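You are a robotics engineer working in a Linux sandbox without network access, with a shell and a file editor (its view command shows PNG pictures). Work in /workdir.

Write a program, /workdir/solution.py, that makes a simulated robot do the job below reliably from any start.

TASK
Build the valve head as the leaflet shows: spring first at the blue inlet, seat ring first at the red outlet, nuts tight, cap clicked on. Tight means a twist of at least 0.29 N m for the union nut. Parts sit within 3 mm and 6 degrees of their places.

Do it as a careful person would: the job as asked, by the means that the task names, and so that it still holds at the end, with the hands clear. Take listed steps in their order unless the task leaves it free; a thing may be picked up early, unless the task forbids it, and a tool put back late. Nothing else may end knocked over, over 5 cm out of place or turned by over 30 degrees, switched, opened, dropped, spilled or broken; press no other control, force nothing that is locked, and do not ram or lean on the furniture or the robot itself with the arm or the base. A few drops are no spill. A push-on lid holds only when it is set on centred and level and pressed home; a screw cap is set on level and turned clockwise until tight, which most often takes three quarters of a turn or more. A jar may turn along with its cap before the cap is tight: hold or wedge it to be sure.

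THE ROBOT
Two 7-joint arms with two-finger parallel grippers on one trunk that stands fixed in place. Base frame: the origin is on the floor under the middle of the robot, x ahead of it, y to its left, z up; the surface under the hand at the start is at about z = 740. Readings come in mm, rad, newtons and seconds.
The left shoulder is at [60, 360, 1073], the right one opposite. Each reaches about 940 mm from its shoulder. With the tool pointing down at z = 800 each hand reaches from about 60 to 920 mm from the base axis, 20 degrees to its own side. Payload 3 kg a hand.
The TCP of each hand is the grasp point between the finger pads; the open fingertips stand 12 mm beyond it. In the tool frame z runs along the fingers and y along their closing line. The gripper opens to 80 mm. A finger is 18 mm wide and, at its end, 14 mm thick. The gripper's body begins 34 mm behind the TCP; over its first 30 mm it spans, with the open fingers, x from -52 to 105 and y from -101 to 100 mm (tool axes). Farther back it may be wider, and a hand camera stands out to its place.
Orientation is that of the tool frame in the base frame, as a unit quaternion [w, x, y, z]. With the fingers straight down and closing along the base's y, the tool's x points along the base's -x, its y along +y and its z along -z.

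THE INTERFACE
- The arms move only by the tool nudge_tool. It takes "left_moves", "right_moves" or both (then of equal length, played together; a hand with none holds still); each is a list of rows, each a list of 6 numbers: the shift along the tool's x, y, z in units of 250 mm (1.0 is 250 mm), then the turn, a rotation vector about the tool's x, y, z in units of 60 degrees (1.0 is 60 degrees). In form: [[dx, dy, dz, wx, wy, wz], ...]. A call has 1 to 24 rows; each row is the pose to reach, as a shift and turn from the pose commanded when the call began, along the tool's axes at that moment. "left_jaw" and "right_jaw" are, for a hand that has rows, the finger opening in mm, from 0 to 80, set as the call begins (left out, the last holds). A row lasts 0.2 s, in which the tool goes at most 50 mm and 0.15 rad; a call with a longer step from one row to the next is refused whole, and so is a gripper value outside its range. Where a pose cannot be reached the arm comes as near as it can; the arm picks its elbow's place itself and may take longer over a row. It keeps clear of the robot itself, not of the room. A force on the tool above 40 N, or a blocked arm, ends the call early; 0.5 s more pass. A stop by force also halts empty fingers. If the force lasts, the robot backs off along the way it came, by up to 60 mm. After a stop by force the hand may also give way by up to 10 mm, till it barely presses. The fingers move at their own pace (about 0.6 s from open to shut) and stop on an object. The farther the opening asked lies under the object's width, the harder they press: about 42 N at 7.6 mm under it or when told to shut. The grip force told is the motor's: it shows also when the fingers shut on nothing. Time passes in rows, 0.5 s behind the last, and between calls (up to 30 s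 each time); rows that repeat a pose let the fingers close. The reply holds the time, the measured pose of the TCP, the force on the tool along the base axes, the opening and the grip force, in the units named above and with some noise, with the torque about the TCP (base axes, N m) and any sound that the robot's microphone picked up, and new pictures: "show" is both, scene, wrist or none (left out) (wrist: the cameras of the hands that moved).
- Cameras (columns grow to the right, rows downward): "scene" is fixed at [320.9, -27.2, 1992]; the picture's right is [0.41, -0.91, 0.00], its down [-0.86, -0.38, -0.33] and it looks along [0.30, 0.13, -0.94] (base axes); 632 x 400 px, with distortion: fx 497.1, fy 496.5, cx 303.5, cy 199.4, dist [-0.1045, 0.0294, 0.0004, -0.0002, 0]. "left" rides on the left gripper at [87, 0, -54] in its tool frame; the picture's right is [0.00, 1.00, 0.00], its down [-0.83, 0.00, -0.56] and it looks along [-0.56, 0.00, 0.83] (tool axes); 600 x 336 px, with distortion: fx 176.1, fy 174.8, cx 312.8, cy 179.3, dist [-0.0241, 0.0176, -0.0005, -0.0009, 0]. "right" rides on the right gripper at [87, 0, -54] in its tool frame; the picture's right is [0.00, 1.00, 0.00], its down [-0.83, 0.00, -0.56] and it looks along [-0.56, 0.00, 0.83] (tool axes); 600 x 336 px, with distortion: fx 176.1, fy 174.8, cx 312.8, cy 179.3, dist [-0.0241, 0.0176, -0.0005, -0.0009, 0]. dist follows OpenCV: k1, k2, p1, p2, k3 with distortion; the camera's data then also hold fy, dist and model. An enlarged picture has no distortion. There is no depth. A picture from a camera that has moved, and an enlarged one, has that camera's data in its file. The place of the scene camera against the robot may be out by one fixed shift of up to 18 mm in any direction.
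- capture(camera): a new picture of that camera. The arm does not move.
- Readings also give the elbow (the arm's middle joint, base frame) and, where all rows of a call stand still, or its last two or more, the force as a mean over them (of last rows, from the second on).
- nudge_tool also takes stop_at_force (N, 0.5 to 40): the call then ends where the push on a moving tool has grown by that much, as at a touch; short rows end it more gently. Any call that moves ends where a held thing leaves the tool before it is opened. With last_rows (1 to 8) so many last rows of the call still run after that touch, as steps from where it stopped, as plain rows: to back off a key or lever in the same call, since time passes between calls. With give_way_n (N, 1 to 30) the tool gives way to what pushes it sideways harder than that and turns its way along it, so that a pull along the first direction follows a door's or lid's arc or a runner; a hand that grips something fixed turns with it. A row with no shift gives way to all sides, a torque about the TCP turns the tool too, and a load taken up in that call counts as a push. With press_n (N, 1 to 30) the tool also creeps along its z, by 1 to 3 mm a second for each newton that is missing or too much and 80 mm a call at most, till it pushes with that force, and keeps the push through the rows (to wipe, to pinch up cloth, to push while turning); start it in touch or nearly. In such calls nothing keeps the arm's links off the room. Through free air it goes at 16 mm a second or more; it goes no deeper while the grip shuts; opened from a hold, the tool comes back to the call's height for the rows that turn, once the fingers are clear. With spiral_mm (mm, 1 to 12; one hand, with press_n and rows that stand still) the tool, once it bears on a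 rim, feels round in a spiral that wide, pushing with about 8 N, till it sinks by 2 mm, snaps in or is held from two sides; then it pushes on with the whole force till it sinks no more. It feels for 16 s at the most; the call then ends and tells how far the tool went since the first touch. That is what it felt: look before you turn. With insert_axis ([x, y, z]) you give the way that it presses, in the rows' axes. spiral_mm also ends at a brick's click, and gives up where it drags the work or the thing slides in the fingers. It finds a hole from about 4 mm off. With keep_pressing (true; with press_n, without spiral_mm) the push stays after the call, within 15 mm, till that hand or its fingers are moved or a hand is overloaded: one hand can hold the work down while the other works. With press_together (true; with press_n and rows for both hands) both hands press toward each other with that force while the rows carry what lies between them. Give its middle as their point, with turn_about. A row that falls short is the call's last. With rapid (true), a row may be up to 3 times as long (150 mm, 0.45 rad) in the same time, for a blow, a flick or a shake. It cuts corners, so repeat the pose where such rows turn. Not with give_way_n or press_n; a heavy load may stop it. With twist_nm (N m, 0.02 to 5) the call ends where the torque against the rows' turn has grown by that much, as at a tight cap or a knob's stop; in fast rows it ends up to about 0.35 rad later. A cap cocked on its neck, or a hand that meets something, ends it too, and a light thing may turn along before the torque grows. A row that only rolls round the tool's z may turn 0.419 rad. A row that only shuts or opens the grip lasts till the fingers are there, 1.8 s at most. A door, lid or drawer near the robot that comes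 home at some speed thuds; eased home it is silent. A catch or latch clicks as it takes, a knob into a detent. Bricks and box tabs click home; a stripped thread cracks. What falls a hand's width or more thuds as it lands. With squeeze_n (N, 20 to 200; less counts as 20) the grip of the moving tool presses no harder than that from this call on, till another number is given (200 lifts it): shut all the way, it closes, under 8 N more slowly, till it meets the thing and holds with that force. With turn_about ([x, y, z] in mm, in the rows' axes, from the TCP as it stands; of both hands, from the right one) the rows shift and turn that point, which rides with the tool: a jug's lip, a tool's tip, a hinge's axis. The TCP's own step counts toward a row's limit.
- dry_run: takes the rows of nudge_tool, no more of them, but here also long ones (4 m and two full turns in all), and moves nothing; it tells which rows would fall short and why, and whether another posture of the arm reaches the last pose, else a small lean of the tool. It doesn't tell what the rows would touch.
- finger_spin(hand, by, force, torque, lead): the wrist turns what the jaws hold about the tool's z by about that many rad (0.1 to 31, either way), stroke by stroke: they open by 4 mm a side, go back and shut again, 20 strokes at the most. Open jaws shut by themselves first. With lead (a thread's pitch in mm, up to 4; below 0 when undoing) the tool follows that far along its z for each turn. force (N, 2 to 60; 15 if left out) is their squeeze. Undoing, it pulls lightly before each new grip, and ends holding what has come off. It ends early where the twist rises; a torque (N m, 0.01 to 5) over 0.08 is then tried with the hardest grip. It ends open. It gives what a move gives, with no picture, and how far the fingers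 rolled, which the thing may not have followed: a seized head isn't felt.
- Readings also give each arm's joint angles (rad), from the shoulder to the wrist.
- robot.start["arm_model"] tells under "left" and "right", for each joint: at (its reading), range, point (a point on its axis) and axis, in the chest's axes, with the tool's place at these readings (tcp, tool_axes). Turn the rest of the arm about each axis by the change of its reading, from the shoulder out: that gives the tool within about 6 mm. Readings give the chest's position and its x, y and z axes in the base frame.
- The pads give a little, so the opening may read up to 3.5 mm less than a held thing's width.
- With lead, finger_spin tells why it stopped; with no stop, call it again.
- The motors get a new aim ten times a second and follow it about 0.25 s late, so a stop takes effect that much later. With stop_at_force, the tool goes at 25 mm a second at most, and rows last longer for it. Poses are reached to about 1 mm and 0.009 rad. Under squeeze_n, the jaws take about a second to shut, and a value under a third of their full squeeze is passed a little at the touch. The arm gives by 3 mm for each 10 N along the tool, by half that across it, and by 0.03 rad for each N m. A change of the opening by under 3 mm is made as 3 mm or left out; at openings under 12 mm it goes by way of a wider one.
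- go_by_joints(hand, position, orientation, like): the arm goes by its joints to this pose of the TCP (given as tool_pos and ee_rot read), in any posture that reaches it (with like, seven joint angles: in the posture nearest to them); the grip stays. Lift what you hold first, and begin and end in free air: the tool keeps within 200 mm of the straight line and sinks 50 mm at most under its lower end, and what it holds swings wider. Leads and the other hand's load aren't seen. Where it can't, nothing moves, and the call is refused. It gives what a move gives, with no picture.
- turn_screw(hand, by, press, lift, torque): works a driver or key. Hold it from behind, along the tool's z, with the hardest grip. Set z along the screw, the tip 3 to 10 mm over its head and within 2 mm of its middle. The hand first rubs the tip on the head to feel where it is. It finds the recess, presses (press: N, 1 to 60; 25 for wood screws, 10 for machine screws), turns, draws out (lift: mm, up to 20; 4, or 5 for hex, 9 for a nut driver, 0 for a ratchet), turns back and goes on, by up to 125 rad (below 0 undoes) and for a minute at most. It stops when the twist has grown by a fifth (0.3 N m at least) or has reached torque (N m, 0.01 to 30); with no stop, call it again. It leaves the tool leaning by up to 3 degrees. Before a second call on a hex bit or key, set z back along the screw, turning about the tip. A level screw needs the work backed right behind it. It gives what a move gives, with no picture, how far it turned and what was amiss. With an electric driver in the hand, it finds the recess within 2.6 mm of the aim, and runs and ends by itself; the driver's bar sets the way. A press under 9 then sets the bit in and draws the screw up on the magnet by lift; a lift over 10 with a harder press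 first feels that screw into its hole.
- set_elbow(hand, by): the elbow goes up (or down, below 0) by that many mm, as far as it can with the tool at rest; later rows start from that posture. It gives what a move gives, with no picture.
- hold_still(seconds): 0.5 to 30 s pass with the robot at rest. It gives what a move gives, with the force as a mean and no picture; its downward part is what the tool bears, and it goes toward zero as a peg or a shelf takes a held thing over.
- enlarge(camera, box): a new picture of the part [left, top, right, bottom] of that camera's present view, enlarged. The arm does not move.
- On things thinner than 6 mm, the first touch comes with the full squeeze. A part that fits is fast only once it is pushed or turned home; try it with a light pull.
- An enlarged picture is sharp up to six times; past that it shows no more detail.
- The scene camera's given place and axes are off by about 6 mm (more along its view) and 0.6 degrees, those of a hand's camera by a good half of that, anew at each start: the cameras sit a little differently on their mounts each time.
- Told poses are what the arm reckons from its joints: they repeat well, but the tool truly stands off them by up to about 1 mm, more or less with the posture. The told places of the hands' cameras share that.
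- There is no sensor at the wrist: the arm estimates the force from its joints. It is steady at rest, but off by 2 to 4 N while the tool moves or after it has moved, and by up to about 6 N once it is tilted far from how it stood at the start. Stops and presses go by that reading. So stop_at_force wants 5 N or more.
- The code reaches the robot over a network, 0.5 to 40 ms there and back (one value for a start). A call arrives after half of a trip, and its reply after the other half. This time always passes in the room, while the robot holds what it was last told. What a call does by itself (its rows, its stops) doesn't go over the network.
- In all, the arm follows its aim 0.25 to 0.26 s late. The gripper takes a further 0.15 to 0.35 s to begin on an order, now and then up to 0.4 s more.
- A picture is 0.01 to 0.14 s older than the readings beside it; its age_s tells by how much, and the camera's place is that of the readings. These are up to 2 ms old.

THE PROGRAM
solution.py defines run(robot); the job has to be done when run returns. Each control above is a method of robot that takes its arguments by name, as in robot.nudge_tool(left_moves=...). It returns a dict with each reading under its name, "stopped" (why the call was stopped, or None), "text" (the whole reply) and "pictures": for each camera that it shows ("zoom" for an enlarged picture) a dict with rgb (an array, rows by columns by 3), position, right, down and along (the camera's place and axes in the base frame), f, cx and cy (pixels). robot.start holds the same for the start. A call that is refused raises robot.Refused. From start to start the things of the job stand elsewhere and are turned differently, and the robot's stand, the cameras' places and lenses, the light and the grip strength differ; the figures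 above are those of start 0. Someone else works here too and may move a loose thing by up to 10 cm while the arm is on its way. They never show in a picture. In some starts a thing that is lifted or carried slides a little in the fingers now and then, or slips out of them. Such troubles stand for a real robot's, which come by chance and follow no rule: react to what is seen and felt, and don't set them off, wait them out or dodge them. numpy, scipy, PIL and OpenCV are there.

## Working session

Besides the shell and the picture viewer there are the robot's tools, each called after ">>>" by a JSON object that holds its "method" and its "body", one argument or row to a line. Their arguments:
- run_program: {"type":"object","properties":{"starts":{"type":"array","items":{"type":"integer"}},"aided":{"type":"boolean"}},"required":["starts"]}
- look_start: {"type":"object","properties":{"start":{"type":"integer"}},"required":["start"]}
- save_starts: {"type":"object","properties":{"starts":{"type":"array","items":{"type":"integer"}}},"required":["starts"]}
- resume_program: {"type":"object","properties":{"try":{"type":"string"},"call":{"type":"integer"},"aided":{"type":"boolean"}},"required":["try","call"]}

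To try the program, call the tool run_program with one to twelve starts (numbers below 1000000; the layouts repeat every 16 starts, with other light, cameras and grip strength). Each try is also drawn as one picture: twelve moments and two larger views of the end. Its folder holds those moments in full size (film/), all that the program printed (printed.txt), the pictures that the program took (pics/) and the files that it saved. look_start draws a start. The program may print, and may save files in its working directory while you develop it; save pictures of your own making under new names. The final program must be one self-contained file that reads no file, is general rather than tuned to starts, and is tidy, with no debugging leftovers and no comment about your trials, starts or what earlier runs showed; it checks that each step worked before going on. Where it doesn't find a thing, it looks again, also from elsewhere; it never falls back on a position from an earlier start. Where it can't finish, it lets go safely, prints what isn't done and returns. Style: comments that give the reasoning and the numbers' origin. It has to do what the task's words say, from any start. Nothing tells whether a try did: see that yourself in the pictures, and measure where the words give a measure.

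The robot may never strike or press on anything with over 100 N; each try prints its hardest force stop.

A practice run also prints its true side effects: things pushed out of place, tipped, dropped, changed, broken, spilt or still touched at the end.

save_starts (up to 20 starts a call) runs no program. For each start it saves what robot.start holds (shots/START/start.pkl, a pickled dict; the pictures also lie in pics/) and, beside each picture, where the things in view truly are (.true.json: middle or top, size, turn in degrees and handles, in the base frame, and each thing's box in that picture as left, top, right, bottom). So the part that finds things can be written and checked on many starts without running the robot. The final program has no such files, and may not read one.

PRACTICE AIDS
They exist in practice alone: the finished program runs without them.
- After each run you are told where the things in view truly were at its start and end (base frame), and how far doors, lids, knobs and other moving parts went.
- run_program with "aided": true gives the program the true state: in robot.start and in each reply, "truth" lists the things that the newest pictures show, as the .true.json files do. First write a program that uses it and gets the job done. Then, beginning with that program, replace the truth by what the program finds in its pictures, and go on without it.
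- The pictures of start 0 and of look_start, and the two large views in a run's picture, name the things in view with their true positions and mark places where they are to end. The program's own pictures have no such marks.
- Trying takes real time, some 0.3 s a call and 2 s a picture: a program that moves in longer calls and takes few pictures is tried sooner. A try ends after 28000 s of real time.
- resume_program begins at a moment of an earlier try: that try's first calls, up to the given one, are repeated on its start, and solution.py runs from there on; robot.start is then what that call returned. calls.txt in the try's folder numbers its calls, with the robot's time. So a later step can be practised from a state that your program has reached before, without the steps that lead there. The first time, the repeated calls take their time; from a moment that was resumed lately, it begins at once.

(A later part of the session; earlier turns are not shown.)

>>> {"method": "run_program", "body": {
  "starts": [0,4,6,7,8,10,11,14],
  "aided": true
}}

```text
start 0: the program ran to its end; ended at 556 s after 405 calls; force stops 0; side effects: none; picture: runs/025_start0/film.png
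truly, at the start (base frame, mm): valve head body middle [628.0, -9.0, 773.0], turned 76.0 degrees; valve spring middle [554.0, 158.0, 750.0], turned 79.0 degrees; valve ball middle [714.0, 74.0, 751.0], turned -16.0 degrees; seat ring middle [615.0, 116.0, 746.0], turned -62.0 degrees; red gasket middle [837.0, 112.0, 756.0], turned -90.0 degrees; seat ring middle [616.0, 207.0, 746.0], turned 94.0 degrees; valve ball middle [680.0, 159.0, 751.0], turned 5.0 degrees; valve spring middle [739.0, 308.0, 750.0], turned -90.0 degrees; red gasket middle [832.0, 15.0, 755.0], turned -99.0 degrees; barbed hose tail middle [759.0, 147.0, 762.0], turned -56.0 degrees; filling nozzle middle [820.0, 202.0, 767.0], turned 100.0 degrees; union nut middle [561.0, 318.0, 749.0], turned 1.0 degrees; union nut middle [838.0, 287.0, 749.0], turned 31.0 degrees; nozzle cap middle [786.0, 433.0, 750.0], turned -148.0 degrees; coil nut middle [667.0, -207.0, 746.0], turned -90.0 degrees; coil nut middle [742.0, -207.0, 746.0], turned -90.0 degrees
truly, at the end (base frame, mm): valve head body middle [628.0, -9.0, 773.0], turned 76.0 degrees; valve spring middle [624.0, -56.0, 764.0], turned 5.0 degrees; valve ball middle [624.0, -56.0, 781.0], turned -114.0 degrees; seat ring middle [646.0, 34.0, 760.0], turned -65.0 degrees; red gasket middle [623.0, -55.0, 802.0], turned 179.0 degrees; seat ring middle [623.0, -55.0, 793.0], turned 90.0 degrees; valve ball middle [646.0, 34.0, 773.0], turned -28.0 degrees; valve spring middle [645.0, 35.0, 789.0], turned -87.0 degrees; red gasket middle [844.0, 14.0, 752.0], turned -82.0 degrees; barbed hose tail middle [759.0, 147.0, 762.0], turned -56.0 degrees; filling nozzle middle [820.0, 202.0, 767.0], turned 100.0 degrees; union nut middle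 [561.0, 318.0, 749.0], turned 1.0 degrees; union nut middle [838.0, 287.0, 749.0], turned 31.0 degrees; nozzle cap middle [786.0, 433.0, 750.0], turned -148.0 degrees; coil nut middle [667.0, -207.0, 746.0], turned -90.0 degrees
Trying again: the gasket slipped out of the fingers.
Trying again: the gasket slipped out of the fingers.
Trying again: there is no room to take the gasket.
Trying again: there is no room to take the gasket.
Trying again: there is no room to take the gasket.
Trying again: there is no room to take the gasket.
Trying again: there is no room to take the gasket.
Trying again: there is no room to take the gasket.
Trying again: there is no room to take the gasket.
Trying again: there is no room to take the gasket.
Trying again: there is no room to take the gasket.
Trying again: there is no room to take the gasket.
Trying again: there is no room to take the gasket.
Trying again: there is no room to take the gasket.
Trying again: there is no room to take the gasket.
Trying again: there is no room to take the gasket.
Trying again: there is no room to take the gasket.
Giving up: the gasket could not be fitted to the red port. Not done: gasket at the red port, hose tail at the blue port, nozzle at the red port, union nut at the red port, union nut at the blue port, cap at the red port

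start 4: the program ran to its end; ended at 994 s after 668 calls; force stops 1, the hardest at 40 N; side effects: none; picture: runs/025_start4/film.png
truly, at the start (base frame, mm): valve head body middle [487.0, 2.0, 773.0], turned -52.0 degrees; valve spring middle [586.0, 154.0, 750.0], turned -104.0 degrees; valve ball middle [690.0, 179.0, 751.0], turned -96.0 degrees; seat ring middle [639.0, 59.0, 746.0], turned 155.0 degrees; red gasket middle [737.0, 112.0, 756.0], turned -90.0 degrees; seat ring middle [658.0, 205.0, 746.0], turned -130.0 degrees; valve ball middle [616.0, -37.0, 751.0], turned -165.0 degrees; valve spring middle [511.0, 298.0, 750.0], turned -88.0 degrees; red gasket middle [742.0, -14.0, 752.0], turned -88.0 degrees; barbed hose tail middle [805.0, 69.0, 762.0], turned 51.0 degrees; filling nozzle middle [729.0, 341.0, 767.0], turned -129.0 degrees; union nut middle [584.0, 431.0, 749.0], turned 99.0 degrees; union nut middle [583.0, 347.0, 749.0], turned -160.0 degrees; nozzle cap middle [654.0, 262.0, 750.0], turned -61.0 degrees; coil nut middle [567.0, -207.0, 746.0], turned -90.0 degrees; coil nut middle [642.0, -207.0, 746.0], turned -90.0 degrees
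truly, at the end (base frame, mm): valve head body middle [487.0, 2.0, 773.0], turned -52.0 degrees; valve spring middle [454.0, 34.0, 764.0], turned -125.0 degrees; valve ball middle [509.0, -39.0, 773.0], turned -104.0 degrees; seat ring middle [509.0, -39.0, 760.0], turned 122.0 degrees; red gasket middle [509.0, -38.0, 802.0], turned -52.0 degrees; seat ring middle [453.0, 34.0, 793.0], turned -122.0 degrees; valve ball middle [454.0, 34.0, 780.0], turned -110.0 degrees; valve spring middle [509.0, -39.0, 789.0], turned -88.0 degrees; red gasket middle [453.0, 34.0, 802.0], turned -19.0 degrees; barbed hose tail middle [453.0, 34.0, 827.0], turned -21.0 degrees; filling nozzle middle [509.0, -38.0, 831.0], turned -131.0 degrees; union nut middle [510.0, -38.0, 807.0], turned 32.0 degrees; union nut middle [453.0, 34.0, 807.0], turned -122.0 degrees; nozzle cap middle [510.0, -38.0, 854.0], turned -63.0 degrees; coil nut middle [567.0, -207.0, 746.0], turned -90.0 degrees; blue valve middle [692.0, -367.0, 773.0], turned -90.0 degrees
Trying again: the fingers did not close on the union nut as they should.
Trying again: the union nut is no longer where it was.
The valve head is built.
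FINAL [('d body', 773, 0), ('spring', 764, 0), ('e ball', 773, 73), ('t ring', 760, 0), ('gasket', 802, 0), ('t ring', 793, 5), ('e ball', 780, 52), ('spring', 789, 1), ('gasket', 802, 0), ('e tail', 827, 0), ('nozzle', 831, 0), ('on nut', 807, 0), ('on nut', 807, 0), ('le cap', 854, 0)]

start 6: the program ran to its end; ended at 1017 s after 680 calls; force stops 0; side effects: none; picture: runs/025_start6/film.png
truly, at the start (base frame, mm): valve head body middle [446.0, 81.0, 773.0], turned 104.0 degrees; valve spring middle [517.0, 215.0, 750.0], turned -160.0 degrees; valve ball middle [629.0, 18.0, 751.0], turned -168.0 degrees; seat ring middle [691.0, 200.0, 746.0], turned -59.0 degrees; red gasket middle [748.0, 120.0, 756.0], turned -94.0 degrees; seat ring middle [751.0, 193.0, 746.0], turned -122.0 degrees; valve ball middle [635.0, -63.0, 751.0], turned 29.0 degrees; valve spring middle [522.0, 284.0, 750.0], turned -21.0 degrees; red gasket middle [734.0, 49.0, 756.0], turned -93.0 degrees; barbed hose tail middle [760.0, 292.0, 762.0], turned 54.0 degrees; filling nozzle middle [801.0, 49.0, 767.0], turned 104.0 degrees; union nut middle [416.0, 377.0, 749.0], turned -19.0 degrees; union nut middle [637.0, 448.0, 749.0], turned -82.0 degrees; nozzle cap middle [837.0, 435.0, 750.0], turned -155.0 degrees; coil nut middle [642.0, -207.0, 746.0], turned -90.0 degrees; coil nut middle [717.0, -207.0, 746.0], turned -90.0 degrees
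truly, at the end (base frame, mm): valve head body middle [447.0, 80.0, 773.0], turned 103.0 degrees; valve spring middle [464.0, 37.0, 764.0], turned -162.0 degrees; valve ball middle [464.0, 37.0, 781.0], turned 149.0 degrees; seat ring middle [443.0, 127.0, 760.0], turned -89.0 degrees; red gasket middle [443.0, 127.0, 802.0], turned -152.0 degrees; seat ring middle [465.0, 37.0, 793.0], turned 131.0 degrees; valve ball middle [443.0, 127.0, 773.0], turned 21.0 degrees; valve spring middle [442.0, 127.0, 789.0], turned -28.0 degrees; red gasket middle [465.0, 37.0, 802.0], turned -132.0 degrees; barbed hose tail middle [464.0, 38.0, 827.0], turned -13.0 degrees; filling nozzle middle [443.0, 127.0, 831.0], turned 45.0 degrees; union nut middle [443.0, 127.0, 807.0], turned 18.0 degrees; union nut middle [464.0, 37.0, 807.0], turned 174.0 degrees; nozzle cap middle [443.0, 127.0, 854.0], turned 22.0 degrees; coil nut middle [567.0, -207.0, 746.0], turned -90.0 degrees; blue valve middle [692.0, -367.0, 773.0], turned -90.0 degrees
Trying again: the cap has slid in the fingers.
The valve head is built.
FINAL [('d body', 773, 0), ('spring', 764, 0), ('e ball', 781, 45), ('t ring', 760, 0), ('gasket', 802, 0), ('t ring', 793, 3), ('e ball', 773, 15), ('spring', 789, 3), ('gasket', 802, 0), ('e tail', 827, 0), ('nozzle', 831, 0), ('on nut', 807, 0), ('on nut', 807, 0), ('le cap', 854, 0)]

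start 7: the program ran to its end; ended at 1222 s after 831 calls; force stops 0; side effects: none; picture: runs/025_start7/film.png
truly, at the start (base frame, mm): valve head body middle [568.0, 156.0, 773.0], turned -15.0 degrees; valve spring middle [588.0, 248.0, 750.0], turned 125.0 degrees; valve ball middle [781.0, -32.0, 751.0], turned -171.0 degrees; seat ring middle [690.0, 270.0, 746.0], turned -111.0 degrees; red gasket middle [736.0, 174.0, 756.0], turned -98.0 degrees; seat ring middle [663.0, 335.0, 746.0], turned -55.0 degrees; valve ball middle [648.0, -88.0, 751.0], turned -115.0 degrees; valve spring middle [576.0, 306.0, 750.0], turned 18.0 degrees; red gasket middle [737.0, 104.0, 756.0], turned -90.0 degrees; barbed hose tail middle [624.0, 47.0, 762.0], turned -99.0 degrees; filling nozzle middle [390.0, 177.0, 767.0], turned 22.0 degrees; union nut middle [415.0, 386.0, 749.0], turned -45.0 degrees; union nut middle [675.0, 442.0, 749.0], turned 37.0 degrees; nozzle cap middle [734.0, 345.0, 750.0], turned 3.0 degrees; coil nut middle [567.0, -157.0, 746.0], turned -90.0 degrees; coil nut middle [642.0, -157.0, 746.0], turned -90.0 degrees
truly, at the end (base frame, mm): valve head body middle [568.0, 157.0, 773.0], turned -15.0 degrees; valve spring middle [521.0, 162.0, 764.0], turned -164.0 degrees; valve ball middle [521.0, 162.0, 781.0], turned -107.0 degrees; seat ring middle [610.0, 138.0, 760.0], turned -117.0 degrees; red gasket middle [610.0, 138.0, 802.0], turned -73.0 degrees; seat ring middle [522.0, 162.0, 793.0], turned -59.0 degrees; valve ball middle [610.0, 138.0, 773.0], turned -96.0 degrees; valve spring middle [610.0, 138.0, 789.0], turned -12.0 degrees; red gasket middle [521.0, 163.0, 802.0], turned -36.0 degrees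; barbed hose tail middle [522.0, 162.0, 827.0], turned -95.0 degrees; filling nozzle middle [610.0, 138.0, 831.0], turned 52.0 degrees; union nut middle [522.0, 162.0, 807.0], turned -3.0 degrees; union nut middle [610.0, 138.0, 807.0], turned -174.0 degrees; nozzle cap middle [610.0, 138.0, 853.0], turned -30.0 degrees; coil nut middle [567.0, -157.0, 746.0], turned -90.0 degrees; blue valve middle [692.0, -317.0, 773.0], turned -90.0 degrees
Trying again: the spring has slid in the fingers.
Trying again: the spring slipped out of the fingers.
Trying again: the spring has slid in the fingers.
Trying again: the spring has slid in the fingers.
Trying again: the spring has slid in the fingers.
Trying again: the nozzle slipped out of the fingers.
Trying again: the fingers did not close on the cap as they should.
Trying again: the cap is no longer where it was.
The valve head is built.
FINAL [('d body', 773, 0), ('spring', 764, 0), ('e ball', 781, 87), ('t ring', 760, 0), ('gasket', 802, 0), ('t ring', 793, 3), ('e ball', 773, 69), ('spring', 789, 3), ('gasket', 802, 0), ('e tail', 827, 0), ('nozzle', 831, 0), ('on nut', 807, 0), ('on nut', 807, 0), ('le cap', 853, 0)]

start 8: the program ran to its end; ended at 872 s after 593 calls; force stops 0; side effects: none; picture: runs/025_start8/film.png
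truly, at the start (base frame, mm): valve head body middle [642.0, -50.0, 773.0], turned -10.0 degrees; valve spring middle [618.0, 184.0, 750.0], turned -61.0 degrees; valve ball middle [707.0, 27.0, 751.0], turned 20.0 degrees; seat ring middle [743.0, 217.0, 746.0], turned -69.0 degrees; red gasket middle [837.0, 112.0, 756.0], turned -90.0 degrees; seat ring middle [840.0, 280.0, 746.0], turned 30.0 degrees; valve ball middle [764.0, -40.0, 751.0], turned 94.0 degrees; valve spring middle [669.0, 303.0, 750.0], turned -59.0 degrees; red gasket middle [826.0, 38.0, 753.0], turned -91.0 degrees; barbed hose tail middle [705.0, 121.0, 762.0], turned -119.0 degrees; filling nozzle middle [597.0, 253.0, 767.0], turned 49.0 degrees; union nut middle [490.0, 301.0, 749.0], turned 57.0 degrees; union nut middle [651.0, 420.0, 749.0], turned -23.0 degrees; nozzle cap middle [842.0, 218.0, 750.0], turned -177.0 degrees; coil nut middle [667.0, -207.0, 746.0], turned -90.0 degrees; coil nut middle [742.0, -207.0, 746.0], turned -90.0 degrees
truly, at the end (base frame, mm): valve head body middle [642.0, -50.0, 773.0], turned -10.0 degrees; valve spring middle [687.0, -64.0, 789.0], turned -71.0 degrees; valve ball middle [686.0, -65.0, 773.0], turned 141.0 degrees; seat ring middle [686.0, -65.0, 760.0], turned -70.0 degrees; red gasket middle [837.0, 112.0, 756.0], turned -90.0 degrees; seat ring middle [596.0, -49.0, 793.0], turned -20.0 degrees; valve ball middle [595.0, -50.0, 781.0], turned 99.0 degrees; valve spring middle [595.0, -50.0, 764.0], turned -70.0 degrees; red gasket middle [829.0, 39.0, 754.0], turned -69.0 degrees; barbed hose tail middle [705.0, 121.0, 762.0], turned -119.0 degrees; filling nozzle middle [597.0, 253.0, 767.0], turned 49.0 degrees; union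 nut middle [490.0, 301.0, 749.0], turned 57.0 degrees; union nut middle [651.0, 420.0, 749.0], turned -23.0 degrees; nozzle cap middle [842.0, 218.0, 750.0], turned -177.0 degrees; coil nut middle [667.0, -207.0, 746.0], turned -90.0 degrees
Trying again: the fingers did not close on the spring as they should.
Trying again: the spring is no longer where it was.
Trying again: the rack is in the way of the fingers.
Trying again: the fingers met something above the gasket.
Trying again: the fingers met something above the gasket.
Trying again: the fingers met something above the gasket.
Trying again: the fingers met something above the gasket.
Trying again: the fingers met something above the gasket.
Trying again: the fingers met something above the gasket.
Trying again: the fingers met something above the gasket.
Trying again: the fingers met something above the gasket.
Trying again: the fingers met something above the gasket.
Trying again: the fingers met something above the gasket.
Trying again: the fingers met something above the gasket.
Trying again: the fingers met something above the gasket.
Trying again: the fingers met something above the gasket.
Trying again: the fingers met something above the gasket.
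Trying again: the rack is in the way of the fingers.
Giving up: the gasket could not be fitted to the blue port. Not done: gasket at the blue port, gasket at the red port, hose tail at the blue port, nozzle at the red port, union nut at the red port, union nut at the blue port, cap at the red port

start 10: the program ran to its end; ended at 1125 s after 748 calls; force stops 0; side effects: none; picture: runs/025_start10/film.png
truly, at the start (base frame, mm): valve head body middle [584.0, 37.0, 773.0], turned -146.0 degrees; valve spring middle [614.0, 193.0, 750.0], turned -71.0 degrees; valve ball middle [828.0, -186.0, 751.0], turned 131.0 degrees; seat ring middle [694.0, 154.0, 746.0], turned -66.0 degrees; red gasket middle [784.0, 119.0, 756.0], turned -85.0 degrees; seat ring middle [742.0, 264.0, 746.0], turned -96.0 degrees; valve ball middle [728.0, -74.0, 751.0], turned 0.0 degrees; valve spring middle [578.0, 293.0, 750.0], turned 91.0 degrees; red gasket middle [790.0, 52.0, 756.0], turned -71.0 degrees; barbed hose tail middle [555.0, 198.0, 762.0], turned -143.0 degrees; filling nozzle middle [833.0, 249.0, 767.0], turned 80.0 degrees; union nut middle [594.0, 445.0, 749.0], turned -145.0 degrees; union nut middle [732.0, 407.0, 749.0], turned -78.0 degrees; nozzle cap middle [803.0, 414.0, 750.0], turned 87.0 degrees; coil nut middle [617.0, -207.0, 746.0], turned -90.0 degrees; coil nut middle [692.0, -207.0, 746.0], turned -90.0 degrees
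truly, at the end (base frame, mm): valve head body middle [584.0, 36.0, 773.0], turned -147.0 degrees; valve spring middle [618.0, 67.0, 764.0], turned 95.0 degrees; valve ball middle [542.0, 17.0, 773.0], turned -16.0 degrees; seat ring middle [542.0, 17.0, 760.0], turned -52.0 degrees; red gasket middle [542.0, 16.0, 802.0], turned -142.0 degrees; seat ring middle [619.0, 67.0, 793.0], turned -101.0 degrees; valve ball middle [618.0, 67.0, 781.0], turned -16.0 degrees; valve spring middle [541.0, 17.0, 789.0], turned 85.0 degrees; red gasket middle [619.0, 67.0, 802.0], turned 146.0 degrees; barbed hose tail middle [618.0, 66.0, 827.0], turned -151.0 degrees; filling nozzle middle [542.0, 16.0, 831.0], turned -125.0 degrees; union nut middle [541.0, 16.0, 807.0], turned 12.0 degrees; union nut middle [618.0, 67.0, 807.0], turned -42.0 degrees; nozzle cap middle [542.0, 16.0, 853.0], turned 70.0 degrees; coil nut middle [617.0, -207.0, 746.0], turned -90.0 degrees; blue valve middle [742.0, -367.0, 773.0], turned -90.0 degrees
Trying again: the spring has slid in the fingers.
Trying again: the nozzle has slid in the fingers.
The valve head is built.
FINAL [('d body', 773, 0), ('spring', 764, 0), ('e ball', 773, 11), ('t ring', 760, 0), ('gasket', 802, 0), ('t ring', 793, 2), ('e ball', 781, 15), ('spring', 789, 3), ('gasket', 802, 0), ('e tail', 827, 0), ('nozzle', 831, 0), ('on nut', 807, 0), ('on nut', 807, 0), ('le cap', 853, 0)]

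start 11: the program ran to its end; ended at 851 s after 610 calls; force stops 1, the hardest at 40 N; side effects: none; picture: runs/025_start11/film.png
truly, at the start (base frame, mm): valve head body middle [506.0, -32.0, 773.0], turned 110.0 degrees; valve spring middle [589.0, 214.0, 750.0], turned -126.0 degrees; valve ball middle [601.0, -92.0, 751.0], turned 172.0 degrees; seat ring middle [591.0, 101.0, 746.0], turned -121.0 degrees; red gasket middle [733.0, 114.0, 756.0], turned -88.0 degrees; seat ring middle [753.0, 239.0, 746.0], turned -133.0 degrees; valve ball middle [756.0, -154.0, 751.0], turned 122.0 degrees; valve spring middle [544.0, 295.0, 750.0], turned -70.0 degrees; red gasket middle [738.0, 2.0, 748.0], turned -102.0 degrees; barbed hose tail middle [700.0, 446.0, 762.0], turned -60.0 degrees; filling nozzle middle [631.0, 336.0, 767.0], turned -10.0 degrees; union nut middle [460.0, 236.0, 749.0], turned -30.0 degrees; union nut middle [514.0, 412.0, 749.0], turned -177.0 degrees; nozzle cap middle [824.0, 362.0, 750.0], turned 145.0 degrees; coil nut middle [567.0, -207.0, 746.0], turned -90.0 degrees; coil nut middle [642.0, -207.0, 746.0], turned -90.0 degrees
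truly, at the end (base frame, mm): valve head body middle [506.0, -32.0, 773.0], turned 110.0 degrees; valve spring middle [530.0, -73.0, 764.0], turned -155.0 degrees; valve ball middle [530.0, -73.0, 781.0], turned 168.0 degrees; seat ring middle [497.0, 14.0, 760.0], turned -110.0 degrees; red gasket middle [733.0, 114.0, 756.0], turned -88.0 degrees; seat ring middle [529.0, -72.0, 793.0], turned 171.0 degrees; valve ball middle [497.0, 14.0, 773.0], turned 49.0 degrees; valve spring middle [497.0, 14.0, 789.0], turned -73.0 degrees; red gasket middle [737.0, 2.0, 748.0], turned -127.0 degrees; barbed hose tail middle [700.0, 446.0, 762.0], turned -60.0 degrees; filling nozzle middle [631.0, 336.0, 767.0], turned -10.0 degrees; union nut middle [460.0, 236.0, 749.0], turned -30.0 degrees; union nut middle [514.0, 412.0, 749.0], turned -177.0 degrees; nozzle cap middle [824.0, 362.0, 750.0], turned 145.0 degrees; coil nut middle [567.0, -207.0, 746.0], turned -90.0 degrees; blue valve middle [692.0, -367.0, 773.0], turned -90.0 degrees
Trying again: the seat ring slipped out of the fingers.
Trying again: the fingers met something above the gasket.
Trying again: the rack is in the way of the fingers.
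Trying again: the fingers did not close on the gasket as they should.
Trying again: the fingers met something above the gasket.
Trying again: the rack is in the way of the fingers.
Trying again: the fingers did not close on the gasket as they should.
Trying again: the fingers met something above the gasket.
Trying again: the fingers did not close on the gasket as they should.
Trying again: the fingers met something above the gasket.
Trying again: the rack is in the way of the fingers.
Trying again: the fingers did not close on the gasket as they should.
Trying again: the rack is in the way of the fingers.
Trying again: the fingers met something above the gasket.
Trying again: the fingers met something above the gasket.
Trying again: the rack is in the way of the fingers.
Trying again: the fingers did not close on the gasket as they should.
Giving up: the gasket could not be fitted to the blue port. Not done: gasket at the blue port, gasket at the red port, hose tail at the blue port, nozzle at the red port, union nut at the red port, union nut at the blue port, cap at the red port

start 14: the program ran to its end; ended at 577 s after 438 calls; force stops 0; side effects: none; picture: runs/025_start14/film.png
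truly, at the start (base frame, mm): valve head body middle [660.0, 135.0, 773.0], turned -75.0 degrees; valve spring middle [777.0, 274.0, 750.0], turned -76.0 degrees; valve ball middle [717.0, 16.0, 751.0], turned -17.0 degrees; seat ring middle [832.0, 238.0, 746.0], turned -96.0 degrees; red gasket middle [837.0, 162.0, 756.0], turned -90.0 degrees; seat ring middle [748.0, 355.0, 746.0], turned -73.0 degrees; valve ball middle [659.0, 25.0, 751.0], turned -26.0 degrees; valve spring middle [625.0, 252.0, 750.0], turned 153.0 degrees; red gasket middle [835.0, 79.0, 756.0], turned -86.0 degrees; barbed hose tail middle [763.0, -55.0, 762.0], turned -159.0 degrees; filling nozzle middle [917.0, 492.0, 767.0], turned 65.0 degrees; union nut middle [587.0, 346.0, 749.0], turned 55.0 degrees; union nut middle [782.0, 425.0, 749.0], turned -14.0 degrees; nozzle cap middle [850.0, 375.0, 750.0], turned -97.0 degrees; coil nut middle [667.0, -157.0, 746.0], turned -90.0 degrees; coil nut middle [742.0, -157.0, 746.0], turned -90.0 degrees
truly, at the end (base frame, mm): valve head body middle [660.0, 135.0, 773.0], turned -75.0 degrees; valve spring middle [665.0, 89.0, 789.0], turned -75.0 degrees; valve ball middle [665.0, 89.0, 773.0], turned 10.0 degrees; seat ring middle [665.0, 89.0, 760.0], turned -144.0 degrees; red gasket middle [642.0, 178.0, 802.0], turned -132.0 degrees; seat ring middle [642.0, 178.0, 793.0], turned -79.0 degrees; valve ball middle [642.0, 177.0, 780.0], turned 49.0 degrees; valve spring middle [642.0, 177.0, 764.0], turned 127.0 degrees; red gasket middle [665.0, 89.0, 802.0], turned -109.0 degrees; barbed hose tail middle [642.0, 178.0, 827.0], turned -146.0 degrees; filling nozzle middle [917.0, 492.0, 767.0], turned 65.0 degrees; union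 nut middle [587.0, 346.0, 749.0], turned 55.0 degrees; union nut middle [782.0, 425.0, 749.0], turned -14.0 degrees; nozzle cap middle [850.0, 375.0, 750.0], turned -97.0 degrees
Trying again: the gasket slipped out of the fingers.
Trying again: there is no room to take the nozzle.
Trying again: there is no room to take the nozzle.
Trying again: there is no room to take the nozzle.
Trying again: there is no room to take the nozzle.
Trying again: there is no room to take the nozzle.
Trying again: there is no room to take the nozzle.
Trying again: there is no room to take the nozzle.
Trying again: there is no room to take the nozzle.
Trying again: there is no room to take the nozzle.
Trying again: there is no room to take the nozzle.
Trying again: there is no room to take the nozzle.
Trying again: there is no room to take the nozzle.
Trying again: there is no room to take the nozzle.
Trying again: there is no room to take the nozzle.
Trying again: there is no room to take the nozzle.
Trying again: there is no room to take the nozzle.
Giving up: the nozzle could not be fitted to the red port. Not done: nozzle at the red port, union nut at the red port, union nut at the blue port, cap at the red port
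```

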